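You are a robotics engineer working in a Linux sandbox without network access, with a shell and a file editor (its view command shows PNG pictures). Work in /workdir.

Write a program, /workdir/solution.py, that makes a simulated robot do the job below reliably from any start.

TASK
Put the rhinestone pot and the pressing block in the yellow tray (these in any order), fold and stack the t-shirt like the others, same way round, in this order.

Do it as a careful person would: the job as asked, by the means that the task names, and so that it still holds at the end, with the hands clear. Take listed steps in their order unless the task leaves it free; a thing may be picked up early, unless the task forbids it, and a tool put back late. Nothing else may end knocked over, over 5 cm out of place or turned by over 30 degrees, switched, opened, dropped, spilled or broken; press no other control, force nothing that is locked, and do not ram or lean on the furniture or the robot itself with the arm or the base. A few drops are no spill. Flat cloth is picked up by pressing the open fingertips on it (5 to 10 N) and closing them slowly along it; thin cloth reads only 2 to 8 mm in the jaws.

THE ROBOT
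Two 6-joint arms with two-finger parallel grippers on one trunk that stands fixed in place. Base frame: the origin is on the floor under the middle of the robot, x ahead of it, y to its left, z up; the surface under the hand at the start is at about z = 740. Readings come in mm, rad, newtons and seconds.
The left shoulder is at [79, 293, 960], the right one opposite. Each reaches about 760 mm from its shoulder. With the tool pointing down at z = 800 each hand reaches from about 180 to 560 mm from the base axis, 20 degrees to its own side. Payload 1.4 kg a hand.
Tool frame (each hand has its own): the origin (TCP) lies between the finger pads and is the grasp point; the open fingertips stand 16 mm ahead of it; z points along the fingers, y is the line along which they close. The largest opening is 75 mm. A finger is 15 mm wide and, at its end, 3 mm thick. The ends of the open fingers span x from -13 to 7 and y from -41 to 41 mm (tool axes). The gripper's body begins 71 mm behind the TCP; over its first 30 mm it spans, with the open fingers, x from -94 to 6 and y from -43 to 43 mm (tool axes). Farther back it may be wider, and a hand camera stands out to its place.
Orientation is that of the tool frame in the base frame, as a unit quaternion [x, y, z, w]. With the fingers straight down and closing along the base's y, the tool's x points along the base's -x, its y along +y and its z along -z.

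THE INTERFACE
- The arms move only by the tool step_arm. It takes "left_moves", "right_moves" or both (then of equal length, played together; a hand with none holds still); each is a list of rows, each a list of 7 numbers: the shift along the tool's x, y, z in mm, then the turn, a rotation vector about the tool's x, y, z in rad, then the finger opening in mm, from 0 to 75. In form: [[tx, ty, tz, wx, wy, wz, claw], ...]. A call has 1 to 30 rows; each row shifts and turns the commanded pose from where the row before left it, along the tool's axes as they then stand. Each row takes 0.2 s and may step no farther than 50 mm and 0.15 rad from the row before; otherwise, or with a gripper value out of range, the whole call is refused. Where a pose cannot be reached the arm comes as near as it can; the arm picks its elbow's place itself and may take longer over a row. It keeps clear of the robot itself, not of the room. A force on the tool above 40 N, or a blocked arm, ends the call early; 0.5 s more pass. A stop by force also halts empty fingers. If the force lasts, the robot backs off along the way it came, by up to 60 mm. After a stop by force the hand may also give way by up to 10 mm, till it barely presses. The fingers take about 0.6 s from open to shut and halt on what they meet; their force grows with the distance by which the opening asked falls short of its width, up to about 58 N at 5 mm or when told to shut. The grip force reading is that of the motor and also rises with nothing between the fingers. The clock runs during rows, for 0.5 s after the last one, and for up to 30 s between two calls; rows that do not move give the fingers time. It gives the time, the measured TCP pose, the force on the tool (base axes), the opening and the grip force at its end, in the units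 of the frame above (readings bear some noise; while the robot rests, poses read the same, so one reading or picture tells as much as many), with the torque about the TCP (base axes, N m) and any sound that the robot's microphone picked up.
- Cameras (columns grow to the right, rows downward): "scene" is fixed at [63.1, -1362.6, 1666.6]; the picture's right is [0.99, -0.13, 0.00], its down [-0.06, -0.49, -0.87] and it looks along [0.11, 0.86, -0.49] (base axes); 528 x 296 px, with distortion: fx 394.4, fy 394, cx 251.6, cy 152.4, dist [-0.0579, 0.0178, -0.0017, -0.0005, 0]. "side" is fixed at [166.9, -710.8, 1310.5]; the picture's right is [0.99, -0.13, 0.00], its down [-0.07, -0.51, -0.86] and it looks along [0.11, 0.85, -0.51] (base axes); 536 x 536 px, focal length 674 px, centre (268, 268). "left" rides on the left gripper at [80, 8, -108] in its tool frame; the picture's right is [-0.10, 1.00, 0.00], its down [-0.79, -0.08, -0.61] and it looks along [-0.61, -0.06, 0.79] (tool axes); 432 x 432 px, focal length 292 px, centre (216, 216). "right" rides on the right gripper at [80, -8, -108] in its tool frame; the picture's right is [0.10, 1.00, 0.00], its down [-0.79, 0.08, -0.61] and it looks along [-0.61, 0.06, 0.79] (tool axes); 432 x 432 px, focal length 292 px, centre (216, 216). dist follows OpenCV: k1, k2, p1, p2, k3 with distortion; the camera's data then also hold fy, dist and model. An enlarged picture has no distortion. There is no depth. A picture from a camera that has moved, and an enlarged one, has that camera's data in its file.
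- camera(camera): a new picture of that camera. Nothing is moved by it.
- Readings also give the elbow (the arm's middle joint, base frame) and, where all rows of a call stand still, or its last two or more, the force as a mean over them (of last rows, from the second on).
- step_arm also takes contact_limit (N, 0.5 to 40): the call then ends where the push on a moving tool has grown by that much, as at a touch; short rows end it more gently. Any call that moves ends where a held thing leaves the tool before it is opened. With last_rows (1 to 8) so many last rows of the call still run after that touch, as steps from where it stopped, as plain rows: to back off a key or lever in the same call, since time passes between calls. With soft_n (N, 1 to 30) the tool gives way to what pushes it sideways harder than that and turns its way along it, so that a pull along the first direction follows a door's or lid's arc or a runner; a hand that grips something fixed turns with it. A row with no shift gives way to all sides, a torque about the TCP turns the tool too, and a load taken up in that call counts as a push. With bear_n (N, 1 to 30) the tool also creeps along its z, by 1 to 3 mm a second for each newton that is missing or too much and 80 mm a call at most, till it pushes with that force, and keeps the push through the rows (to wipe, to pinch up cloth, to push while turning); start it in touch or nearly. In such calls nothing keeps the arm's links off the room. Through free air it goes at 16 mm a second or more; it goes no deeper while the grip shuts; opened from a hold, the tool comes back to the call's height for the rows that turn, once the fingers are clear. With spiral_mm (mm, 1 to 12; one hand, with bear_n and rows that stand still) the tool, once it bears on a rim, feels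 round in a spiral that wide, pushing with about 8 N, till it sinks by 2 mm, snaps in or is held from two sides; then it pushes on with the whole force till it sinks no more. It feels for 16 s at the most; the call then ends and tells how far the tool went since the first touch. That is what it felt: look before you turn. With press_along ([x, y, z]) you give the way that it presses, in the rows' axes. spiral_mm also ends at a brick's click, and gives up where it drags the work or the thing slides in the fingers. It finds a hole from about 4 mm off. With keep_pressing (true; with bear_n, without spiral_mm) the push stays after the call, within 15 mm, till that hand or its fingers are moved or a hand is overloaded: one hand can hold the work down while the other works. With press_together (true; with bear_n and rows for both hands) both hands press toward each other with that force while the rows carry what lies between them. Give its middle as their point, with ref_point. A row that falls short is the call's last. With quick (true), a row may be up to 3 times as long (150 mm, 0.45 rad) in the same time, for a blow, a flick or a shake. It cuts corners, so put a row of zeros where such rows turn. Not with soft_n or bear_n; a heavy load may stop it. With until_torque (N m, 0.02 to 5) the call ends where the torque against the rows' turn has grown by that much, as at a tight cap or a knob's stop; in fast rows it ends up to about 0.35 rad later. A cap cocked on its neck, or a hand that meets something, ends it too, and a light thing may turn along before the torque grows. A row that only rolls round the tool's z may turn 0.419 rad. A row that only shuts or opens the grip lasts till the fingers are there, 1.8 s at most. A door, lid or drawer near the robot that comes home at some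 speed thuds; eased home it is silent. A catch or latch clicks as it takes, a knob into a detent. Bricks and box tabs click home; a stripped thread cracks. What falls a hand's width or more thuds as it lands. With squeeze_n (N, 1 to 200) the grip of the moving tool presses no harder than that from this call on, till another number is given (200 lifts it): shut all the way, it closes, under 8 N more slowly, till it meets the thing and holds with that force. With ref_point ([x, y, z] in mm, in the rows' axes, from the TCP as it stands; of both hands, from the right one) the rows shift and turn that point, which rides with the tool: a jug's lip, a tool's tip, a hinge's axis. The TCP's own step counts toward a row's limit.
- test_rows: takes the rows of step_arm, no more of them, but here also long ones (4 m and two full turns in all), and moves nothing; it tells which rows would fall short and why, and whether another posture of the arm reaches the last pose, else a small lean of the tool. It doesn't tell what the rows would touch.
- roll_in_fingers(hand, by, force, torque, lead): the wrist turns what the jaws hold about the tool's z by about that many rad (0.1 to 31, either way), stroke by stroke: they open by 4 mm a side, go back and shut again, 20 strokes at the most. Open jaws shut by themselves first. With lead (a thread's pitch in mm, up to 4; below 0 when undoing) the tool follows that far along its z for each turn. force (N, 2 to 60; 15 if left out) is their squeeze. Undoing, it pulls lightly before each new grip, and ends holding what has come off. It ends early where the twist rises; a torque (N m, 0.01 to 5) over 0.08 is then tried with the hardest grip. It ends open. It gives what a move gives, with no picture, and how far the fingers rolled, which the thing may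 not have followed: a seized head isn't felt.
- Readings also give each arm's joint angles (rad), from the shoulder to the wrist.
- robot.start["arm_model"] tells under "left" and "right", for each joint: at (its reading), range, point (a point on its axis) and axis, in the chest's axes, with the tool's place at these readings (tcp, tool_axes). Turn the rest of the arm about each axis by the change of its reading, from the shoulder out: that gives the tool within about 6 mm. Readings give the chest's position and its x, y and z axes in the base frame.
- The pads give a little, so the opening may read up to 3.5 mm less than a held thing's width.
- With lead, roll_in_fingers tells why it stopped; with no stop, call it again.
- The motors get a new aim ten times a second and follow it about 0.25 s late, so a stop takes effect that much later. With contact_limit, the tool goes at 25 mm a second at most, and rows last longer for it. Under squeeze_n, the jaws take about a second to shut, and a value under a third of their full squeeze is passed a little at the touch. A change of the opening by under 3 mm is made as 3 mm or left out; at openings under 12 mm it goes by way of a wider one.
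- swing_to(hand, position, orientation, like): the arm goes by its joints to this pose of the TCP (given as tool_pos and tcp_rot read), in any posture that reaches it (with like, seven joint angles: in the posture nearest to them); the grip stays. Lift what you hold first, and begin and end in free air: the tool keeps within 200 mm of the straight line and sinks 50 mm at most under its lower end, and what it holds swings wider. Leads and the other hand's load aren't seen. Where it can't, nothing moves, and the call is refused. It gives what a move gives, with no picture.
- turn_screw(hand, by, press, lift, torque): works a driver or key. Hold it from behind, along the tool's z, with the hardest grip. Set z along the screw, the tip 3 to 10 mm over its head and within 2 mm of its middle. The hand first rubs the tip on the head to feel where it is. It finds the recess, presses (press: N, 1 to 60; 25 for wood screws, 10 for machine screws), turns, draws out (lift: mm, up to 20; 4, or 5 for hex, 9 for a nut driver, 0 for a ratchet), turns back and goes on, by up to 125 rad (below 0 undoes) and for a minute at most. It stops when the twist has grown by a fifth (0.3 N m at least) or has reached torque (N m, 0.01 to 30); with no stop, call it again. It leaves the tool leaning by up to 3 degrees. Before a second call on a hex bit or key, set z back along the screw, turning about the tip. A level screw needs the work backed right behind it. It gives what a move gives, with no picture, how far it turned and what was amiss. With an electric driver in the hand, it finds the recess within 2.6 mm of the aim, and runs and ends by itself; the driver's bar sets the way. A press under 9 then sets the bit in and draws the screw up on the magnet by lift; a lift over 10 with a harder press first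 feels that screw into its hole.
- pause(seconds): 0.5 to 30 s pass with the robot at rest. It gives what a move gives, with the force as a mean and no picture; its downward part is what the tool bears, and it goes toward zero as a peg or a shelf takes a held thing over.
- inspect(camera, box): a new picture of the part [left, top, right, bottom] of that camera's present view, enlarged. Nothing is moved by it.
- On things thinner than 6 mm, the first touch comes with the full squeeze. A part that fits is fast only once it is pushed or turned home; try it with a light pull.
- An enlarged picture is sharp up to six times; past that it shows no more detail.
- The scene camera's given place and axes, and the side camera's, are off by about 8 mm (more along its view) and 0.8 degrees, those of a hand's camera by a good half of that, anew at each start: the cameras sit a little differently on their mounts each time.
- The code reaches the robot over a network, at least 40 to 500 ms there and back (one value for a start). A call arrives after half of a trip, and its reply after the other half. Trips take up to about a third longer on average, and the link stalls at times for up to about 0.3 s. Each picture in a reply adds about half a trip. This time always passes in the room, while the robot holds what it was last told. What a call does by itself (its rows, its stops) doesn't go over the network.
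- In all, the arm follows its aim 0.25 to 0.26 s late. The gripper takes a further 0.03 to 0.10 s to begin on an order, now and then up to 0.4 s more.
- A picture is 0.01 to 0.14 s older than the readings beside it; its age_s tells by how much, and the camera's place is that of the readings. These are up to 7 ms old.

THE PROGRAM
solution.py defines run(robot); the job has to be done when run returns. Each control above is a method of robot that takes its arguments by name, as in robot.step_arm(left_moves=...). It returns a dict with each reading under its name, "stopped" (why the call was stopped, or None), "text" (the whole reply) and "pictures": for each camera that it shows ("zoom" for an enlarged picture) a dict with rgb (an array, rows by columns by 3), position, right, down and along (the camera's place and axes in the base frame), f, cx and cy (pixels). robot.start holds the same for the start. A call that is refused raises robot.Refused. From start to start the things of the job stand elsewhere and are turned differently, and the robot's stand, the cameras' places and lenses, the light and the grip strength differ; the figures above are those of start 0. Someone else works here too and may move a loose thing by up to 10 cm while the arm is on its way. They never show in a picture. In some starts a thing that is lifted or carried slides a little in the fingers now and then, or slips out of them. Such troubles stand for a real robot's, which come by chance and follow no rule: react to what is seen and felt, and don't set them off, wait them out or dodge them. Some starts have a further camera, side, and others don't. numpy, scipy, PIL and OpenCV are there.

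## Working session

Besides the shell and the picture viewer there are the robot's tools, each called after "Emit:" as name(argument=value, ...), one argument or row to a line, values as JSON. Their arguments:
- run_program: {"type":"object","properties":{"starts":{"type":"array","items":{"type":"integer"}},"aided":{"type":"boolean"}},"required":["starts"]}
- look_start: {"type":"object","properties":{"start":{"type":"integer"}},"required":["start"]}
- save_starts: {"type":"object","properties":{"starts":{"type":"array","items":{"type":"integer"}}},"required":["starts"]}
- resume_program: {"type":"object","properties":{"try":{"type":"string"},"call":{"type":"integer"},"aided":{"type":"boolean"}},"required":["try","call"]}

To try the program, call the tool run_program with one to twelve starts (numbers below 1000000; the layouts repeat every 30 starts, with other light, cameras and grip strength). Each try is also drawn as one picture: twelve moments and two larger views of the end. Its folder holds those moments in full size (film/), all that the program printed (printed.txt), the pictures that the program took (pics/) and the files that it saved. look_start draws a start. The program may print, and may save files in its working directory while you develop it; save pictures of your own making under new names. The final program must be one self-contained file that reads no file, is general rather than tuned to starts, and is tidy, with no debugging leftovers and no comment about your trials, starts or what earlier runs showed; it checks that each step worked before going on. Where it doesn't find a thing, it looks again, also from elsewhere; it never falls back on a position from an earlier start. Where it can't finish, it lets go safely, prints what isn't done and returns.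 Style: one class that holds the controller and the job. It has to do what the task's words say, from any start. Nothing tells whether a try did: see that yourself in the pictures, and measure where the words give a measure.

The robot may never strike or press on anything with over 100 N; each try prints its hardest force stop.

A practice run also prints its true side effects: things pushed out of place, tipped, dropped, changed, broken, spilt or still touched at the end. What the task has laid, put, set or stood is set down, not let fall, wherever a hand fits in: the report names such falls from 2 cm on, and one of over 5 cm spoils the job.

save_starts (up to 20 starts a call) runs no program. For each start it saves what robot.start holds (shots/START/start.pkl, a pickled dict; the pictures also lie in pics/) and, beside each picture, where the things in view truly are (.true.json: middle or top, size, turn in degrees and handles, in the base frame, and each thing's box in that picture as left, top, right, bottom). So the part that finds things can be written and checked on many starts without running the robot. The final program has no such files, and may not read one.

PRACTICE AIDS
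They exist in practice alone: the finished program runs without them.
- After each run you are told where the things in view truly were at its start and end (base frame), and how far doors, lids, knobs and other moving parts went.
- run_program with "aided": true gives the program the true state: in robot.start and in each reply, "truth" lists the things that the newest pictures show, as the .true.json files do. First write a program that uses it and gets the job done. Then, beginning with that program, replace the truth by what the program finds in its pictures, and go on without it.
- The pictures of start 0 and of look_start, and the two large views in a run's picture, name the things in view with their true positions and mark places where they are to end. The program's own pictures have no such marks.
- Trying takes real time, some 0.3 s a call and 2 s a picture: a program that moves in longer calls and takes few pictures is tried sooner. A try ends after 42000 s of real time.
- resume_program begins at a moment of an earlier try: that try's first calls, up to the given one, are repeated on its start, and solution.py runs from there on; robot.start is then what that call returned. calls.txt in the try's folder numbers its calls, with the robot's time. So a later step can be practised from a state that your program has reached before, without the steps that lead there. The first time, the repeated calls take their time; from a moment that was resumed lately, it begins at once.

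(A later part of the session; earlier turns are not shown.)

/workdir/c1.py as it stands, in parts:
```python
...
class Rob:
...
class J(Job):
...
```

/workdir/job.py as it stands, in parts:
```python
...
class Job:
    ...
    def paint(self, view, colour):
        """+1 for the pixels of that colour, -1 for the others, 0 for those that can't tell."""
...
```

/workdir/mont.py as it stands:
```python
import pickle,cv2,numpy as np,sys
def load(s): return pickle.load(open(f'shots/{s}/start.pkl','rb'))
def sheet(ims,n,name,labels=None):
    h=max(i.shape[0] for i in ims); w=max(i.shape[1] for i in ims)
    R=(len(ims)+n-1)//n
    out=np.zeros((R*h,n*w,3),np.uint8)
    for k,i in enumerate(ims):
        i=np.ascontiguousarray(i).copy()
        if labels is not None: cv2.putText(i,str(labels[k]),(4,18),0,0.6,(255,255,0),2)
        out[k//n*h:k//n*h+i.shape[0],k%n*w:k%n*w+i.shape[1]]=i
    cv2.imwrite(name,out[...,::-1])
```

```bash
            score = cv2.filter2D(seen, -1, kernel.astype(np.float32), borderType=cv2.BORDER_CONSTANT)
            if near is not None:
                score[np.linalg.norm(grid[..., :2] - near[:2], axis=-1) > radius] = -1
            at = np.unravel_index(score.argmax(), score.shape)
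            if score[at] > best[0]:
                best = score[at], np.r_[placed(-middle, np.r_[grid[at][:2], angle]), angle]
        self.note("match", name, best[1][:2].round(), np.degrees(best[1][2]).round(), round(float(best[0]), 2))  # dev
        return best[1], float(best[0])

    def rim(self, views, low, high):
        """Points and outward normals of the cloth's outline; its edges reach from height low to high."""
        found = [np.zeros((0, 4))]
        for view in views:
            edge, outside = self.cloth_edges(view)
            out = (ground(view, outside, low) - ground(view, edge, low))[:, :2]
            near, far = ground(view, edge, low)[:, :2], ground(view, edge, high)[:, :2]
            averted = ((near - view["position"][:2]) * out).sum(1, keepdims=True) > 0
            found.append(np.c_[np.where(averted, far, near), out / np.linalg.norm(out, axis=1)[:, None]])
        return np.vstack(found)

'''+cut('    def calibrate(','    def viewpoint('))
E
cat > p4.py <<'E'
    def survey(self):
        """Find the flat shirt, and learn from it where the hands and their cameras truly are."""
        views = [self.view(hand, self.robot.start["pictures"][hand]) for hand in HANDS]
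        for x, y in ((300, -50), (360, -130), (360, 30)):
            self.travel({"left": ([x, y + 250, 985], tool(rad(-25)), 75), "right": ([x, y - 250, 985], tool(rad(15)), 75)})
            views += [self.look(hand) for hand in HANDS]
            for hand in HANDS:
                self.hidden[hand] = self.find_fingers([v for v in views if v["hand"] == hand])[0]
            shirt, score = self.match(views, "shirt")
            if score < 0.3:
                continue
            tips = {}
            for hand, side in SIDE.items():
                for u, v, yaw, z in ((250, 170, 15, 1130), (150, 120, -75, 1050), (330, 60, -35, 1100), (290, 190, -20, 980)):
                    views += self.peek(hand, placed([u, side * v], shirt), rad(yaw * side), z)
                self.hidden[hand], tips[hand] = self.find_fingers([v for v in views if v["hand"] == hand])
            self.shirt, misfit = self.calibrate(views, tips, shirt)
            self.note("shirt", self.shirt.round(3), "misfit", round(misfit, 2))  # dev
            if misfit < 2:
                return
        raise RuntimeError("the t-shirt was not found")

    def seek(self, name, hand, spots, radius=260.0):
        """Look at one spot after the other till the thing is found, then at the thing itself."""
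        for spot in spots:
            pose, score = self.match(self.peek(hand, spot), name, spot, radius)
            if score > 0.3 and norm(pose[:2] - spot[:2]) > 70:
                pose, score = self.match(self.peek(hand, pose), name, pose, 110)
            if score > 0.52:
                self.seen[name] = pose
                return pose
        raise RuntimeError(f"the {name} was not found")

    def find(self, name):
        """The tray or one of the loose things."""
        spots = [placed(spot, self.shirt) for spot in ((180, 330), (100, 470), (100, 200), (330, 430), (320, 150))]
        return self.seek(name, "left", [self.seen[name]] * (name in self.seen) + spots)

    def find_pile(self, spots, radius):
        pose = self.seek("pile", "right", spots, radius)
        return align(self.rim([self.look("right")], TABLE + 8, TABLE + 32), FOLDED, pose)

    def measure(self, views, pose, length, low, high):
        """Fit a folded shirt whose lower edge is about at pose: that edge's middle, the shirt's
        length, and where its left and right sides lie at both ends."""
        edge = self.rim(views, low, high)
        edge = edge[(np.abs(local(edge, pose) - [length / 2, 0]) < [length / 2 + 55, 135]).all(1)]
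        if len(edge) < 150:
            raise RuntimeError("the folded t-shirt was not found")
        pose = pose + [0, 0, np.angle(np.sum(((edge[:, 2] + 1j * edge[:, 3]) * np.exp(-1j * pose[2])) ** 4)) / 4]
        for gate in (60, 35, 35):
            left, right = (border(edge, pose, 1, side, 90 * side, (10, length - 20), gate) for side in (1, -1))
            lower = border(edge, pose, 0, -1, 0, (-70, 70), gate)
            middle = (left + right) / 2
            turn = (np.diff(middle) * length - np.diff(lower) * 140)[0] / (length ** 2 + 140 ** 2)
            pose = np.r_[placed([lower.mean(), middle.mean() - turn * length / 2], pose), pose[2] + turn]
        length = float(np.percentile(local(edge, pose)[:, 0], 97))
        self.note("measure", pose[:2].round(), np.degrees(pose[2]).round(), "length", round(length), "left", left.round(), "right", right.round(), "lower", lower.round())  # dev
        return pose, length, np.array([left, right])

    # ---- the tray

    def in_tray(self, name):
        corners = oblong(*2 * LOOSE[name][0]) if name == "block" else LID
        return (np.abs(local(placed(corners, self.seen[name]), self.seen["tray"])) < TRAY - 2).all()

    def slot(self, name, height):
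        return np.r_[placed([LOOSE[name][1], 0], self.seen["tray"]), TABLE + height]

    def strain(self, place, axes):
        """By how many mm and degrees the left hand falls short of a pose."""
        q, fault = self.arrange({"left": (place, axes)}, self.home(["left"]), turning=200)
        return fault + np.degrees(norm(rotvec(self.fingertips("left", q["left"])[1].T @ axes)))

    def plan_grip(self, name, opening):
        """Tool axes to take the thing with, clear of its neighbours, and axes to set it down with."""
        thing, tray = self.seen[name], self.seen["tray"]
        place = np.r_[thing[:2], TABLE + 8]
        near = [(pose, LOOSE[other][0], TABLE + 37) for other, pose in self.seen.items() if other in LOOSE and other != name]
        near += [(np.r_[placed([0, side * (TRAY[1] - 3)], tray), tray[2]], (TRAY[0], 3), TABLE + 24) for side in (1, -1)]
        near += [(np.r_[placed([side * (TRAY[0] - 3), 0], tray), tray[2]], (3, TRAY[1]), TABLE + 24) for side in (1, -1)]
        fingers = np.array([(x, side * (opening / 2 + 4), z) for side in (1, -1)
                            for x, z in ((10, 0), (-10, 0), (-27, -18), (-44, -36))])
        takes = thing[2] + rad([0, 180]) if name == "block" else rad(np.arange(-120, 121, 30))
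        puts = tray[2] + rad([0, 180] if name == "block" else [0, 25, -25, 180])
        options = []
        for tilt in rad([10, 20, 0, 30, -10, -20]):
            cost, put = min((self.strain(self.slot(name, 12), tool(yaw, tilt)) + 0.1 * k, yaw) for k, yaw in enumerate(puts))
            for yaw in takes:
                axes = tool(yaw, tilt)
                room = min(block_gap(block, place + fingers @ axes.T)[0].min() for block in near)
                options.append((cost + self.strain(place, axes) + max(0, 14 - room) + abs(tilt - 0.2) + abs(wrap(yaw - put)) / 3,
                                axes, tool(put, tilt)))
        self.note("grip cost", round(min(o[0] for o in options), 1))  # dev
        return min(options, key=lambda option: option[0])[1:]

    def carries(self, name):
        return abs(self.now["left_width"] - 2 * LOOSE[name][0][1]) < 8

    def settle(self, place, **options):
        """Bring the left fingertips to a place, and make up for what they stay off it."""
        done = self.line({"left": (place, None, None)}, step=12, rest=2, **options)
        off = place - self.pose("left")[0]
        return done and (norm(off) < 4 or self.shift(["left"], np.clip(off, -8, 8) * 0.7, rest=2))

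    def let_go(self, opening):
        self.jaws(["left"], opening, rest=1)
        self.shift(["left"], 45 * UP, step=15)
        self.shift(["left"], 60 * UP)

    def move_to_tray(self, name):
        """One attempt; whatever goes wrong, the hand ends open above the table."""
        opening = 2 * LOOSE[name][0][1] + 28
        for _ in range(4):
            before = self.seen[name]
            take, put = self.plan_grip(name, opening)
            self.travel({"left": (np.r_[before[:2], TABLE + 100], take, 75.0)})
            pose, score = self.match([self.look("left")], name, before, 130)
            if score < 0.45:
                return
            self.seen[name] = pose
            if norm(pose[:2] - before[:2]) < 20 and (name == "pot" or abs(wrap(pose[2] - before[2], np.pi)) < 0.2):
                break
        else:
            return
        if name == "block":
            take = rot(wrap(pose[2] - before[2], np.pi) * UP) @ take
        place = np.r_[pose[:2], TABLE + 9]
        self.line({"left": (place + 45 * UP, take, opening)}, step=20, rest=2)
        pose, score = self.match([self.look("left")], name, pose, 130)
        if score > 0.35 and norm(pose[:2] - place[:2]) > 14:
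            return self.shift(["left"], 60 * UP)
        if not self.settle(place) or self.pose("left")[0][2] > place[2] + 9:
            return self.let_go(opening)
        self.jaws(["left"], 0.0, rest=2, squeeze_n=16)
        self.shot("take", place, 150)  # dev
        height = self.pose("left")[0][2] - TABLE
        if not self.carries(name) or not self.shift(["left"], 44 * UP, step=15, rest=1):
            return self.let_go(opening)
        tray = self.seen["tray"]
        for _ in range(3):
            if not self.line({"left": (self.slot(name, height + 44), put, None)}, step=20, rest=2) or not self.carries(name):
                return self.let_go(opening)
            view = [self.look("left")]
            pose, score = self.match(view, "tray", tray, 140)
            if score < max(0.25, self.match(view, "tray", self.seen["tray"], 12)[1] + 0.15):
                break
            self.seen["tray"] = pose
            put = rot(wrap(pose[2] - tray[2], np.pi) * UP) @ put
            tray = pose
        self.settle(self.slot(name, height + 30))
        self.line({"left": (self.slot(name, height + 2), None, None)}, step=8, rest=2)
        if self.pose("left")[0][2] > TABLE + height + 16:
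            self.shift(["left"], 45 * UP, step=15)
            self.line({"left": (place + 44 * UP, take, None)}, step=20)
            self.settle(place)
        self.shot("put", self.slot(name, 0), 150)  # dev
        self.let_go(opening - 10)

    def fill_tray(self):
        for _ in range(9):
            for name in ("tray", *LOOSE):
                self.find(name)
            left = [name for name in LOOSE if not self.in_tray(name)]
            if not left:
                return
            self.move_to_tray(left[0])
        raise RuntimeError(f"the {left[0]} would not go in the tray")

    def tray_edge(self):
        return placed(oblong(*2 * TRAY), self.seen["tray"])[:, 1].min()

    # ---- the shirt

    def holds(self, hand):
        return self.now[hand + "_width"] > 0.9

    def pinch(self, grips, opening):
        """Pinch cloth by its edge. grips gives each hand's (place for the inner finger, outward
        direction, tool axes); returns where the inner fingers came down."""
        caught, hands = {}, list(grips)
        for deeper in (0, 12, 24):
            spots = {hand: grips[hand][0] + grips[hand][1] * (opening / 2 - deeper) for hand in hands}
            q = self.arrange({hand: (np.r_[spots[hand], TABLE + 3], grips[hand][2]) for hand in hands},
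                             self.home(hands), level=300)[0]
            axes = {hand: self.fingertips(hand, q[hand])[1] for hand in hands}

            def at(height):
                return {hand: (np.r_[spots[hand], TABLE + height + 10 * abs(axes[hand][2, 0])], axes[hand], opening)
                        for hand in hands}

            if deeper:
                self.line(at(35), step=15)
            else:
                self.travel(at(65), rest=0)
            push = 5 + deeper / 8
            self.line(at(12), step=20, rest=1)
            self.line(at(2), rows=3, rest=2, push=(0, push))
            caught.update({hand: self.pose(hand)[0][:2] - grips[hand][1] * opening / 2 for hand in hands})
            self.jaws(hands, 0.0, rows=3, push=(push, push), squeeze_n=200)
            self.shift(hands, 14 * UP, rows=2, rest=1)
            hands = [hand for hand in hands if not self.holds(hand)]
            if not hands:
                return caught
            self.note("MISSED", hands)  # dev
            self.jaws(hands, opening)
            self.shift(hands, 25 * UP)
        raise RuntimeError("the cloth could not be pinched")

    def scan(self, length):
        """Views of the shirt from hem to collar."""
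        views = self.peek("left", placed([0.3 * length, 0], self.shirt)) + self.peek("right", placed([0.8 * length, 0], self.shirt))
        self.mosaic(views, placed([length / 2, 0], self.shirt))  # dev
        return views

    def turn_over(self, side, spots, crease, drag=0.0):
        """Pinch the shirt's edge at spots (along, across) and lay it over the crease, drawing the
        shirt toward that side by drag on the way."""
        own = HANDS[side < 0]
        out = heading(self.shirt[2] + side * np.pi / 2)
        self.park(*HANDS)
        caught = self.pinch({hand: (placed([u, side * v], self.shirt), out[:2], tool(self.shirt[2], rad(25 * (u > 200))))
                             for hand, (u, v) in spots.items()}, 40.0)
        hands = sorted(spots, key=lambda hand: spots[hand][0])
        start = {hand: self.goal(hand)[1] for hand in hands}
        held = {hand: local(caught[hand], self.shirt) * [1, side] for hand in hands}
        self.note("held", {h: p.round() for h, p in held.items()})  # dev
        self.shirt[:2] += np.mean([self.pose(hand)[0][:2] - caught[hand] for hand in hands], 0)

        def point(hand, across, height, along=0.0):
            return np.r_[placed([held[hand][0] + along, side * across], self.shirt), TABLE + 4 + height]

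        def arc(hand, angle):
            line = np.interp(held[hand][0], [0, 430], crease)
            radius = held[hand][1] - line
            return point(hand, line + radius * np.cos(angle), 0.8 * radius * np.sin(angle) + 9 * angle / np.pi,
                         -self.V["slant"] * (held[hand][0] > 200) * angle / np.pi)

        first = rad(30)
        if drag > 10:
            self.line({hand: (point(hand, 0.64 * v, 0.6 * v), start[hand], None) for hand, (_, v) in held.items()})
            self.shirt[:2] += drag * out[:2]
            self.line({hand: (point(hand, 0.784 * v, 0.6 * v), start[hand], None) for hand, (_, v) in held.items()},
                      step=20, rest=1)
            first = rad(80)
        self.line({hand: (arc(hand, first), start[hand], None) for hand in hands}, rows=2)
        end = {hand: rot(heading(self.shirt[2]) * side * rad(self.V["own"] if hand == own else 30)) @ start[hand] for hand in hands}
        self.follow({hand: [(arc(hand, first + (np.pi - first) * t), blend(start[hand], end[hand], min(1, 1.3 * t)), 0.0, 0.0)
                            for t in np.r_[np.linspace(0.1, 1, 10), 1]] for hand in hands})
        self.jaws(hands, 30.0)
        if self.V["sweep"]:
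            self.shift(hands, 9 * UP - 12 * out, step=10)
            self.shift(hands, -28 * out, step=10)
        self.shift(hands, 45 * UP, back=45, step=25)
        self.park(*hands)

    def fold_side(self, side, crease, drag=0.0):
        """Fold one side in; returns how far from the middle the fold lies at the hem and the shoulder."""
        own = HANDS[side < 0]
        spots = {own: (325, 222), OTHER[own]: (max(35, 262 - self.shirt[0]), 135)}
        for _ in range(3):
            self.turn_over(side, spots, crease, drag)
            edge = self.rim(self.scan(440), TABLE + 3, TABLE + 6)
            if side > 0:
                self.shirt = align(edge, SHIRT, self.shirt, 70)
            points = local(edge, self.shirt) * [1, side]
            points = points[(np.abs(points - [220, 0]) < [240, 275]).all(1)]
            spots, drag = {}, 0.0
            for hand, part in ((own, points[:, 0] > 235), (OTHER[own], points[:, 0] < 120)):
                if part.sum() > 30 and np.percentile(points[part, 1], 95) > crease.max() + 42:
                    u, v = points[part][points[part, 1] >= np.percentile(points[part, 1], 90)].mean(0)
                    spots[hand] = np.clip(u, max(35, 262 - self.shirt[0]), 340), v - 28
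            if not spots:
                return side * border(edge, self.shirt, 1, side, side * crease.mean(), (0, 430)), edge
            self.note("REFOLD", spots)  # dev
        raise RuntimeError("a side of the t-shirt would not stay folded")

    def fold_sides(self):
        self.shirt = align(self.rim(self.scan(440), TABLE + 3, TABLE + 3), SHIRT, self.shirt)
        left = self.fold_side(1, CREASE, min(-22, self.tray_edge() - 125) - self.shirt[1])[0]
        self.note("left", left.round(), self.shirt.round(2))  # dev
        edge = self.fold_side(-1, CREASE - np.clip(left - CREASE, -12, 12) / 2)[1]
        self.shirt, length, sides = fit_folded(edge, self.shirt, 440)
        self.note("strip", self.shirt.round(2), round(length), sides.round().tolist())  # dev
        return length

    def carry(self, pose, along, half, z, lean=(30, 30), pitch=0.0, **options):
        """Move both hands, half a span to each side of a point of the line pose."""
        nod = rot(-heading(pose[2] + np.pi / 2) * rad(pitch))
        done = self.line({hand: (np.r_[placed([along, side * half], pose), z], nod @ tool(pose[2] - side * np.pi / 2, rad(tilt)), None)
                          for (hand, side), tilt in zip(SIDE.items(), lean)}, **options)
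        if not (done and all(self.holds(hand) for hand in HANDS)):
            raise RuntimeError("the cloth slipped out of the fingers")

    def pinch_edge(self, pose, half, bite, opening):
        """Pinch both corners of the edge whose middle is at pose; the cloth lies ahead of it."""
        self.park(*HANDS)
        facing = wrap(pose[2], np.pi)
        sign = round(np.cos(pose[2] - facing))
        caught = self.pinch({hand: (placed([bite, sign * side * half], pose), -heading(pose[2])[:2],
                                    tool(facing - side * np.pi / 2, rad(30))) for hand, side in SIDE.items()}, opening)
        tips = np.array([self.pose(hand)[0] for hand in HANDS])
        return local(np.mean(list(caught.values()), 0), pose)[0], norm(tips[0] - tips[1]) / 2, tips.mean(0)[:2]

    def halve(self, length):
        """Lay the hem over the collar, with the shirt drawn nearer on the way."""
        bite, half, _ = self.pinch_edge(self.shirt, 68, 33, 40.0)
        self.carry(self.shirt, bite + 10, half, TABLE + 74)
        self.shirt[:2] += heading(self.shirt[2])[:2] * (150 - self.shirt[0])
        self.carry(self.shirt, bite + 80, half, TABLE + 174, step=20, rest=1)
        self.carry(self.shirt, 250, half, TABLE + 169)
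        self.carry(self.shirt, 340, half, TABLE + 109)
        self.carry(self.shirt, length - 15 - bite, half, TABLE + 26, step=25, rest=1)
        self.jaws(HANDS, 30.0)
        self.shift(HANDS, 30 * UP + 15 * heading(self.shirt[2]), back=40, step=25)
        self.park(*HANDS)
        return np.r_[placed([length / 2, 0], self.shirt), self.shirt[2]]

    def find_packet(self, pose, base=TABLE):
        """The halved shirt whose fold's middle is about at pose: that pose, its length and its sides."""
        for hand in ("right", "left"):
            views = self.peek(hand, placed([110, 0], pose))
            self.mosaic(views, placed([110, 0], pose), base + 10, 200)  # dev
            found = fit_folded(self.rim(views, base + 4, base + 14), pose, 220)
            self.note("packet", found and (found[0][:2].round(), np.degrees(found[0][2]).round(), round(found[1]), found[2].round().tolist()))  # dev
            if found and abs(found[1] - 220) < 45:
                return found
        raise RuntimeError("the t-shirt is not folded in half")

    def spin(self, packet, angle):
        """Turn the packet on the table under the open fingers, and leave it next to the tray."""
        start = placed([105, 0], packet)
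        turn = wrap(angle - packet[2] + np.pi / 2) - np.pi / 2
        turn = turn - 2 * np.pi * (turn > np.pi / 2)
        turn += np.sign(turn) * rad(12)
        end = np.array([440.0, min(0, self.tray_edge() - 118)])
        wide = np.array([440.0, min(0, self.tray_edge() - 155)]) if abs(turn) > 1 else end
        yaw = rad(32) - turn / 2
        self.park("left")
        self.travel({"right": (np.r_[start, TABLE + 85], tool(yaw), 75.0)}, rest=0)
        self.line({"right": (np.r_[start, TABLE + 25], None, None)}, step=20, rest=1)
        self.line({"right": (np.r_[start, TABLE + 8], None, None)}, rows=4, rest=1, push=(0, 4))
        shares = np.linspace(0, 1, 30)[1:]
        way = np.array([np.interp(shares, [0, 0.2, 0.8, 1], axis) for axis in np.array([start, wide, wide, end]).T]).T
        self.follow({"right": [(np.r_[p, TABLE + 8], tool(yaw + turn * t), 75.0, 4.0) for p, t in zip(way, shares)]})
        self.shift(["right"], 70 * UP, step=15)
        return np.r_[end - 105 * heading(angle)[:2], angle]

    def shove(self, pile, goal, side):
        """Slide the pile to its left (side 1) or right along an arc, with the fingertips on the table."""
        chord = goal[:2] - pile[:2]
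        turn = np.clip(2 * wrap(bearing(chord) - side * np.pi / 2 - pile[2]), -norm(chord) / 330, norm(chord) / 330)
        angles = pile[2] + turn * np.linspace(0, 1, int(norm(chord) / 13) + 2)
        way = np.cumsum([heading(angle + side * np.pi / 2)[:2] for angle in (angles[1:] + angles[:-1]) / 2], 0)
        way = np.vstack([[0, 0], way * norm(chord) / norm(way[-1])]) + pile[:2]
        offset = side * 120 ** 2 * turn / norm(chord)

        def at(k, gap, height):
            return (np.r_[placed([offset, -side * (103 + gap)], np.r_[way[k], angles[k]]), TABLE + height],
                    tool(angles[k] - side * np.pi / 2, rad(-5 if side > 0 else -22)), 75.0)

        self.note("shove", np.degrees(turn).round(), round(offset))  # dev
        self.park("left")
        self.travel({"right": at(0, 32, 130)}, rest=0)
        self.line({"right": at(0, 32, 14)}, step=20, level=300)
        self.line({"right": at(0, 22, 2)}, rows=3, rest=1, push=(0, 2), level=300)
        self.line({"right": at(0, 0, 2)}, step=10, push=(2, 2), level=300)
        self.follow({"right": [(*at(k, 0, 2), 2.0) for k in [*range(1, len(way)), -1]]}, level=300)
        self.shot("pushed", goal, 220)  # dev
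        self.line({"right": at(-1, 32, 12)}, step=12, level=300)
        self.line({"right": at(-1, 38, 140)}, level=300)
        return np.r_[way[-1], angles[-1]]

    def fetch_pile(self, pile, y):
        """Slide the pile to that y, ending square to the robot and within both hands' reach."""
        for _ in range(3):
            if y - pile[1] < 25:
                return pile
            angles = rad(np.arange(-20, 21.0))
            xs = pile[0] - (y - pile[1]) * np.tan((pile[2] + angles) / 2)
            cost = ((xs - 445) / 45) ** 2 + ((angles - 0.03) / 0.15) ** 2 + ((angles - pile[2]) * 380 / (y - pile[1])) ** 4
            pile = self.find_pile([self.shove(pile, np.array([xs[cost.argmin()], y]), 1)], 110)
        raise RuntimeError("the pile would not slide")

    def stack(self, packet, length, sides, pile):
        """Hang the packet from its fold and lay it on the pile from the far edge on, collar up."""
        _, half, middle = self.pinch_edge(packet, np.abs(sides[:, 0]).mean() - 22, 42, 50.0)
        self.shot("grip", packet, 260)  # dev
        here, half, far = np.r_[middle, packet[2] + np.pi], half + 2, (50, 15)
        top = PILE_TOP + length + 5
        self.carry(here, -30, half, TABLE + 100)
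        self.carry(here, -90, half, TABLE + 190)
        self.carry(here, -110, half, top + 25)
        self.carry(pile, 128, half, top + 25, far, rest=1)
        self.shot("over", pile, 260)  # dev
        self.carry(pile, 116, half, top - 20, far, step=20)
        self.carry(pile, 4, half, PILE_TOP + 130, far, self.V["pitch"] / 2, step=20)
        self.carry(pile, -68, half, PILE_TOP + 55, (40, 22), self.V["pitch"], step=20)
        self.carry(pile, -self.V["end"], half, PILE_TOP + 20, (36, 26), self.V["pitch"], step=15, rest=1)
        self.shot("laid", pile, 260)  # dev
        self.jaws(HANDS, 30.0)
        self.shift(HANDS, 10 * UP - 25 * heading(pile[2]), back=45, step=20)
        self.shift(HANDS, 60 * UP)
        self.park(*HANDS)

    def return_pile(self, pile, home):
        """Slide the pile back to where it stood."""
        for _ in range(3):
            if local(home, pile)[1] > -22:
                break
            pile = self.find_pile([self.shove(pile, home, -1)], 130)
        if norm(pile[:2] - home[:2]) > 45 or abs(pile[2] - home[2]) > rad(25):
            raise RuntimeError("the pile is not back in its place")
        return pile

    def fold_and_stack(self):
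        packet = self.find_packet(self.halve(self.fold_sides()))[0]
        self.mark("halved")  # dev
        home = self.find_pile([placed(spot, self.flat) for spot in ((200, -390), (200, -550), (380, -450))], 170)
        for _ in range(3):
            packet, length, sides = self.find_packet(self.spin(packet, np.pi))
            if abs(wrap(packet[2] - np.pi)) < rad(18):
                break
        else:
            raise RuntimeError("the t-shirt would not turn round")
        pile = self.fetch_pile(home, placed([110, 0], packet)[1] - 240)
        try:
            packet, length, sides = self.find_packet(packet)
            self.mark("ready", packet=packet, length=length, sides=sides, pile=pile, place=home)  # dev
            self.stack(packet, length, sides, pile)
            fold = self.find_packet(np.r_[placed([-112, 0], pile), pile[2]], PILE_TOP)[0]
            self.note("fold on pile", local(fold, pile).round())  # dev
        finally:
            self.release()
            pile = self.return_pile(pile, home)
        self.find_packet(np.r_[placed([-112, 0], pile), pile[2]], PILE_TOP)  # dev

    # ---- the job

    def release(self):
        """Lower whatever is still held, let it go and move the hands out of the way."""
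        shut = [hand for hand in HANDS if self.width[hand] < 1]
        if shut:
            drop = max(0.0, min(self.pose(hand)[0][2] for hand in shut) - PILE_TOP - 25)
            self.shift(shut, -drop * UP, step=20)
            self.jaws(shut, 60.0)
        for hand in HANDS:
            if self.pose(hand)[0][2] < TABLE + 120:
                self.shift([hand], 80 * UP)
        self.park(*HANDS)

    def work(self):
        steps = [(self.survey, "finding the t-shirt"), (self.fill_tray, "putting the pot and the block in the tray"),
                 (self.fold_and_stack, "folding and stacking the t-shirt")]
        try:
            while steps:
                steps[0][0]()
                self.flat = getattr(self, "flat", self.shirt.copy())
                steps.pop(0)
        except (RuntimeError, self.robot.Refused) as trouble:
            print(f"Not done: {'; '.join(text for _, text in steps)} ({trouble}).")
        with suppress(RuntimeError, self.robot.Refused):
            self.release()


def run(robot):
    Job(robot).work()
E
python - <<'E'
p1=open('/workdir/p1.py').read(); p4=open('/workdir/p4.py').read()
p1=p1.replace('import cv2\n','from contextlib import suppress\n\nimport cv2\n',1)
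p1=p1.replace('def wrap(','def bearing(vector):\n    return float(np.arctan2(vector[1], vector[0]))\n\n\ndef wrap(',1)
helpers='''def align(edge, polygon, pose, limit=np.inf):
    """The pose at which the polygon, as far to the left as limit, best fits edge points with their normals."""
    points, normals = outline_points(polygon)
    points, normals = points[points[:, 1] < limit], normals[points[:, 1] < limit]
    tree = cKDTree(np.c_[points, 30 * normals])
    for gate in (45, 35, 25, 18, 14, 12):
        distance, index = tree.query(np.c_[local(edge, pose), 30 * local(edge[:, 2:], pose * [0, 0, 1])])
        seen, index = edge[distance < gate], index[distance < gate]
        if len(seen) < 60:
            raise RuntimeError("the cloth does not lie where it should")
        pose = least_squares(lambda x: ((local(seen, x) - points[index]) * normals[index]).sum(1), pose,
                             loss="cauchy", f_scale=gate / 6, x_scale=[1, 1, 0.005]).x
    return pose


def border(edge, pose, axis, sign, near, span, gate=45):
    """Where the straight side that faces one way of an axis of pose lies, at both ends of a span."""
    points, normals = local(edge, pose), local(edge[:, 2:], pose * [0, 0, 1])
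    share = (points[:, 1 - axis] - span[0]) / (span[1] - span[0])
    use = (sign * normals[:, axis] > 0.7) & (share > 0) & (share < 1) & (np.abs(points[:, axis] - near) < gate)
    if use.sum() < 20:
        raise RuntimeError("an edge of the t-shirt does not lie where it should")
    share, value = share[use], points[use, axis]
    return least_squares(lambda x: np.r_[x[0] * (1 - share) + x[1] * share - value, 0.3 * (x[1] - x[0])],
                         [np.median(value)] * 2, loss="soft_l1", f_scale=3).x


def fit_folded(edge, pose, length):
    """For folded cloth whose lower edge has its middle about at pose: that pose, the cloth's length,
    and where its left and right sides lie at both ends."""
    edge = edge[(np.abs(local(edge, pose) - [length / 2, 0]) < [length / 2 + 60, 135]).all(1)]
    turn = np.angle(np.sum(((edge[:, 2] + 1j * edge[:, 3]) * np.exp(-1j * pose[2])) ** 4)) / 4
    pose = np.r_[placed([length / 2, 0], pose) - length / 2 * heading(pose[2] + turn)[:2], pose[2] + turn]
    for gate in (60, 35, 35):
        sides = np.array([border(edge, pose, 1, side, 90 * side, (10, length - 20), gate) for side in (1, -1)])
        lower = border(edge, pose, 0, -1, 0, (-70, 70), gate)
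        turn = (np.diff(sides.mean(0)) * length - np.diff(lower) * 140)[0] / (length ** 2 + 140 ** 2)
        pose = np.r_[placed([lower.mean(), sides.mean() - turn * length / 2], pose), pose[2] + turn]
    return pose, float(np.percentile(local(edge, pose)[:, 0], 96)), sides


def project('''
p1=p1.replace('def project(',helpers,1)
p1=p1.replace("self.width, self.hidden = ({} for _ in range(7))","self.width = ({} for _ in range(6))\n        self.hidden, self.seen, self.shirt = {}, {}, None")
p1=p1.replace('''    def force(self, hand):
        return np.array(self.now.get(hand + "_mean force", self.now[hand + "_ft_force"]))

''','')
a=p4.index('    def measure('); b=p4.index('    # ---- the tray'); p4=p4[:a]+p4[b:]
p4=p4.replace('''        for hand in ("right", "left"):
            views = self.peek(hand, placed([110, 0], pose))
            self.mosaic(views, placed([110, 0], pose), base + 10, 200)  # dev
            found = fit_folded(self.rim(views, base + 4, base + 14), pose, 220)
            self.note("packet", found and (found[0][:2].round(), np.degrees(found[0][2]).round(), round(found[1]), found[2].round().tolist()))  # dev
            if found and abs(found[1] - 220) < 45:
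                return found
''','''        for hand in ("right", "left"):
            views = self.peek(hand, placed([110, 0], pose))
            self.mosaic(views, placed([110, 0], pose), base + 10, 200)  # dev
            with suppress(RuntimeError):
                found = fit_folded(self.rim(views, base + 4, base + 14), pose, 220)
                self.note("packet", found[0][:2].round(), np.degrees(found[0][2]).round(), round(found[1]), found[2].round().tolist())  # dev
                if abs(found[1] - 220) < 45:
                    return found
''')
p4=p4.replace('''                self.flat = getattr(self, "flat", self.shirt.copy())\n''','')
p4=p4.replace('''        packet = self.find_packet(self.halve(self.fold_sides()))[0]
        self.mark("halved")  # dev
        home = self.find_pile([placed(spot, self.flat) for spot in ((200, -390), (200, -550), (380, -450))], 170)
''','''        spots = [placed(spot, self.shirt) for spot in ((200, -390), (200, -550), (380, -450))]
        packet = self.find_packet(self.halve(self.fold_sides()))[0]
        self.mark("halved", packet=packet, spots=spots)  # dev
        home = self.find_pile(spots, 170)
''')
open('/workdir/job.py','w').write(p1+open('/workdir/p2.py').read()+open('/workdir/p3.py').read()+p4)
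E
rm p1.py p2.py p3.py p4.py
cat > dev.py <<'E'


import time,pickle,os,re,inspect,traceback
START=int(re.search(r'start(\d+)',os.getcwd()).group(1)) if 'start' in os.getcwd() else 0
def ypr(R):
    z=R[:,2]; return np.degrees([np.arctan2(-R[0,1],R[1,1]),np.arctan2(z[0],-z[2]),np.arctan2(z[1],-z[2])]).round().astype(int)
class Dev(Job):
    shots=True
    def setup(s,robot):
        s.t0=time.time(); s.f=open('log.txt','w'); s.n=0; s.truth=robot.start.get('truth',[]); s.robot=robot; s.count=0
    def __init__(s,robot):
        s.setup(robot); s.cams=robot.start['pictures']; super().__init__(robot)
    def note(s,*a):
        if a[0]=='TROUBLE': a=('TROUBLE',[l for l in a[1].split('\n') if not l.startswith(('left_','right_','chest','clock','left joints','right joints'))])
        print('  ',*a,file=s.f,flush=True)
    def caller(s):
        return ([f.function for f in inspect.stack(0)[2:9] if f.function not in('follow','line','travel','send','run','<module>','shift','jaws','scan','<dictcomp>')]+[''])[0]
    def send(s,tracks,**k):
        goal={h:s.fingertips(h,t[-1][0]) for h,t in tracks.items()}
        ok=super().send(tracks,**k)
        for h in tracks:
            p,R=s.pose(h); F=np.array(s.now.get(h+'_mean force',s.now[h+'_ft_force']))
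            print(f"[{time.time()-s.t0:.0f}s c{s.now['clock']}] {s.caller()} {h[0]} p{p.round(0)} err{(p-goal[h][0]).round(0)} ypr{ypr(R)} F{F.round(1)} w{s.now[h+'_width']} g{s.now[h+'_finger_force']}".replace('. ',' ').replace('.]',']'),file=s.f,flush=True)
        return ok
    def look(s,hand):
        r=s.robot.camera(camera=hand); s.truth=r.get('truth',s.truth); s.n+=1
        v=s.view(hand,r['pictures'][hand])
        pickle.dump(dict(v,rgb=r['pictures'][hand]['rgb'],truth=s.truth,hidden=s.hidden.get(hand)),open(f'v{s.n:02d}_{hand}.pkl','wb'))
        return v
    def mark(s,tag,**k):
        s.note('MARK',tag,'clock',s.now['clock'])
        pickle.dump(dict({n:v for n,v in s.__dict__.items() if n in ('model','error','hidden','shirt','seen','blocks','joints','aim','drag','width','cams')},**k),open(f'{tag}.pkl','wb'))
    def logtruth(s):
        for t in s.truth:
            if t['name']=='teal t-shirt': s.note('TRUTH',t['centre'],'neck',t.get('neck'),'top',t['top_z'],'open',t['lies_open'])
        P=[(t['centre'][:2],t['yaw']+90) for t in s.truth if t['name'].startswith('folded')]
        if P: s.note('TRUTH pile',P)
    def shot(s,tag,at,r=330):
        if not s.shots: return
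        c='side' if 'side' in s.cams else 'scene'; pic=s.cams[c]
        q=(np.r_[at[:2],780]-pic['position'])@np.array([pic['right'],pic['down'],pic['along']]).T
        u=np.array([pic['cx'],pic['cy']])+pic['f']*q[:2]/q[2]; k=pic['f']*r/q[2]; H,W=pic['rgb'].shape[:2]
        try: rep=s.robot.inspect(camera=c,box=[int(max(0,u[0]-k)),int(max(0,u[1]-k)),int(min(W,u[0]+k)),int(min(H,u[1]+k))])
        except Exception as e: return
        s.n+=1; cv2.imwrite(f's{s.n:02d}_{tag}.png',rep['pictures']['zoom']['rgb'][...,::-1])
    def mosaic(s,views,spot,z=748,r=280):
        if not views: return
        X,Y=np.meshgrid(spot[0]+np.arange(r,-r,-1.),spot[1]+np.arange(r,-r,-1.),indexing='ij'); tot=0;cnt=1e-9
        for v in views:
            px=np.nan_to_num(project(v,np.stack([X,Y,X*0+z],-1)),nan=-9).astype(np.float32)
            w=cv2.distanceTransform(np.pad(~s.hidden[v['hand']],1).astype(np.uint8),cv2.DIST_L2,3)[1:-1,1:-1]**4
            w=cv2.remap(w,px,None,cv2.INTER_LINEAR)[...,None]; tot=tot+w*cv2.remap(v['rgb'],px,None,cv2.INTER_CUBIC); cnt=cnt+w
        im=(tot/cnt).clip(0,255).astype(np.uint8)
        for k in range(-250,251,50):
            for j in range(-250,251,50): cv2.circle(im,(r+k,r+j),1,(255,0,0),-1)
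        s.n+=1; s.count+=1; cv2.imwrite(f"t{s.n:02d}_{'scan' if r>250 else 'pack' if z<770 else 'top'}.png",im[...,::-1]); s.logtruth()
def resumed(robot,folder,tag):
    d=Dev.__new__(Dev); d.setup(robot)
    d.__dict__.update(pickle.load(open(f'/workdir/runs/{folder}/{tag}.pkl','rb')))
    d.now=robot.pause(seconds=0.5)
    for h in HANDS: d.width[h]=min(75.,d.now[h+'_width']); d.anchor(h)
    return d
def pop():
    import fcntl
    with open('/workdir/queue.txt','r+') as f:
        fcntl.flock(f,fcntl.LOCK_EX); L=f.read().strip().split('\n'); f.seek(0); f.truncate(); f.write('\n'.join(L[1:])+'\n')
    return eval('dict('+L[0]+')')
E
cat > c1.py <<'E'
import glob,pickle,numpy as np,time
from job import *
from mont import load
np.set_printoptions(suppress=True)
class Rob:
    def __init__(s,n): s.start=load(n)
class J(Job):
    def note(s,*a): pass
N={'pot':'rhinestone pot','block':'pressing block','tray':'yellow tray'}
for d in sorted(glob.glob('runs/011_*')):
    n=int(d.split('start')[1]); j=J(Rob(n)); st=pickle.load(open(d+'/state.pkl','rb')); 
    V=[pickle.load(open(f,'rb')) for f in sorted(glob.glob(d+'/v*.pkl'))]
    for v in V: v['rgb']=cv2.GaussianBlur(v['rgb'].astype(np.float32),(0,0),0.8)
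    j.hidden=st['hidden']
    pose,sc=j.match(V[:2],'shirt'); T={t['name']:t for v in V[:8] for t in v['truth'] if 'centre' in t}
    out=f"{n} shirt {(pose[:2]-np.array(T['teal t-shirt']['centre'][:2])+[231,0]).round()} {sc:.2f}"
    j.model=st['model']
    for name in N:
        res=[];false=0
        for v in V[:7]:
            if v['hand']!='left': continue
            v=j.locate(v,st['error']['left']); t=T.get(N[name])
            if not t: continue
            pose,sc=j.match([v],name); e=pose[:2]-t['centre'][:2]
            if norm(e)<25: res.append((round(sc,2),int(e[0]),int(e[1]))+(() if name=='pot' else (int(np.degrees(wrap(pose[2]-rad(t['yaw']+90*(name=='tray')),np.pi))),)))
            else: false=max(false,sc)
        out+=f" | {name} {sorted(res)[::-1][:2]} f{false:.2f}"
    print(out.replace(', ',','))
E
python c1.py
```

```text
0 shirt [ 2. -5.] 0.69 | pot [(0.52,-15,10)] f0.30 | block [(0.87,-13,3,-1),(0.45,-11,1,8)] f0.40 | tray [(0.65,-15,4,0),(0.63,1,4,0)] f0.22
1 shirt [ 2. -5.] 0.77 | pot [(0.59,1,-2),(0.23,3,-2)] f0.32 | block [(0.93,1,-3,0),(0.71,1,1,0)] f0.45 | tray [(0.63,4,2,-2),(0.6,10,6,-2)] f0.34
10 shirt [-18.  10.] 0.75 | pot [(0.41,7,2)] f0.25 | block [(0.9,7,3,0),(0.83,9,3,0)] f0.28 | tray [(0.69,1,4,0),(0.55,-1,-2,0)] f0.22
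13 shirt [ -8. -10.] 0.86 | pot [(0.57,-2,2)] f0.33 | block [(0.83,-2,1,-4),(0.66,0,-5,-4)] f0.51 | tray [(0.55,-7,-4,0),(0.53,-9,2,0)] f0.22
16 shirt [-38.   5.] 0.80 | pot [(0.55,11,-6)] f0.31 | block [(0.84,12,-4,0),(0.84,10,-8,0)] f0.63 | tray [(0.54,21,-8,0),(0.38,-1,-6,0)] f0.52
19 shirt [ -3. -20.] 0.77 | pot [(0.49,-21,10),(0.38,-21,6)] f0.25 | block [(0.93,-17,7,3),(0.8,-15,5,-2)] f0.47 | tray [(0.53,-9,6,0)] f0.57
25 shirt [ 13. -15.] 0.70 | pot [(0.45,-8,-3),(0.39,-6,-1)] f0.30 | block [(0.92,-4,0,0)] f0.52 | tray [(0.61,7,-4,0),(0.55,-13,-8,0)] f0.33
26 shirt [2. 5.] 0.85 | pot [(0.3,-6,-3)] f0.25 | block [(0.94,-2,0,-1),(0.58,-4,-4,-1)] f0.40 | tray [(0.6,-9,4,3),(0.53,-9,-4,0)] f0.23
3 shirt [ -3. -10.] 0.70 | pot [(0.54,-14,13),(0.5,-14,13)] f0.30 | block [] f0.43 | tray [(0.4,-7,18,3)] f0.67
4 shirt [  7. -10.] 0.82 | pot [(0.35,-7,0),(0.3,-7,0)] f0.24 | block [(0.94,-5,0,-1),(0.78,-3,2,-1)] f0.47 | tray [(0.66,-9,4,0),(0.54,-9,-2,0)] f0.23
6 shirt [-12.  -0.] 0.79 | pot [(0.43,-7,7)] f0.34 | block [(0.84,-1,5,2),(0.7,-1,7,6)] f0.52 | tray [(0.54,-11,4,0),(0.52,7,6,0)] f0.22
7 shirt [-8.  5.] 0.74 | pot [(0.59,1,1)] f0.33 | block [(0.87,5,0,-2),(0.67,1,-2,7)] f0.50 | tray [(0.69,15,0,3),(0.54,-7,-6,0)] f0.23
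```

```bash
cd /workdir && cat > c2.py <<'E'
exec(open('c1.py').read().split("for d in")[0])
from mont import sheet
ims=[];names=[]
for n in (0,4,10,16,19,25,26,3):
    d=f'runs/011_start{n}'; j=J(Rob(n)); st=pickle.load(open(d+'/state.pkl','rb')); j.hidden=st['hidden']
    v=pickle.load(open(d+'/v01_left.pkl','rb')); raw=v['rgb']; v['rgb']=cv2.GaussianBlur(raw.astype(np.float32),(0,0),0.8)
    m=np.zeros_like(raw)+90
    for c,col in (('yellow',(255,255,0)),('brown',(200,60,0)),('dark',(0,0,255))): m[j.paint(v,c)>0]=col
    m[j.hidden['left']]=0
    ims+=[raw[::-1,::-1][110:,100:],m[::-1,::-1][110:,100:]]; names+=[n,'']
sheet(ims,4,'v.png',names)
E
python c2.py
```

```text
(no output)
```

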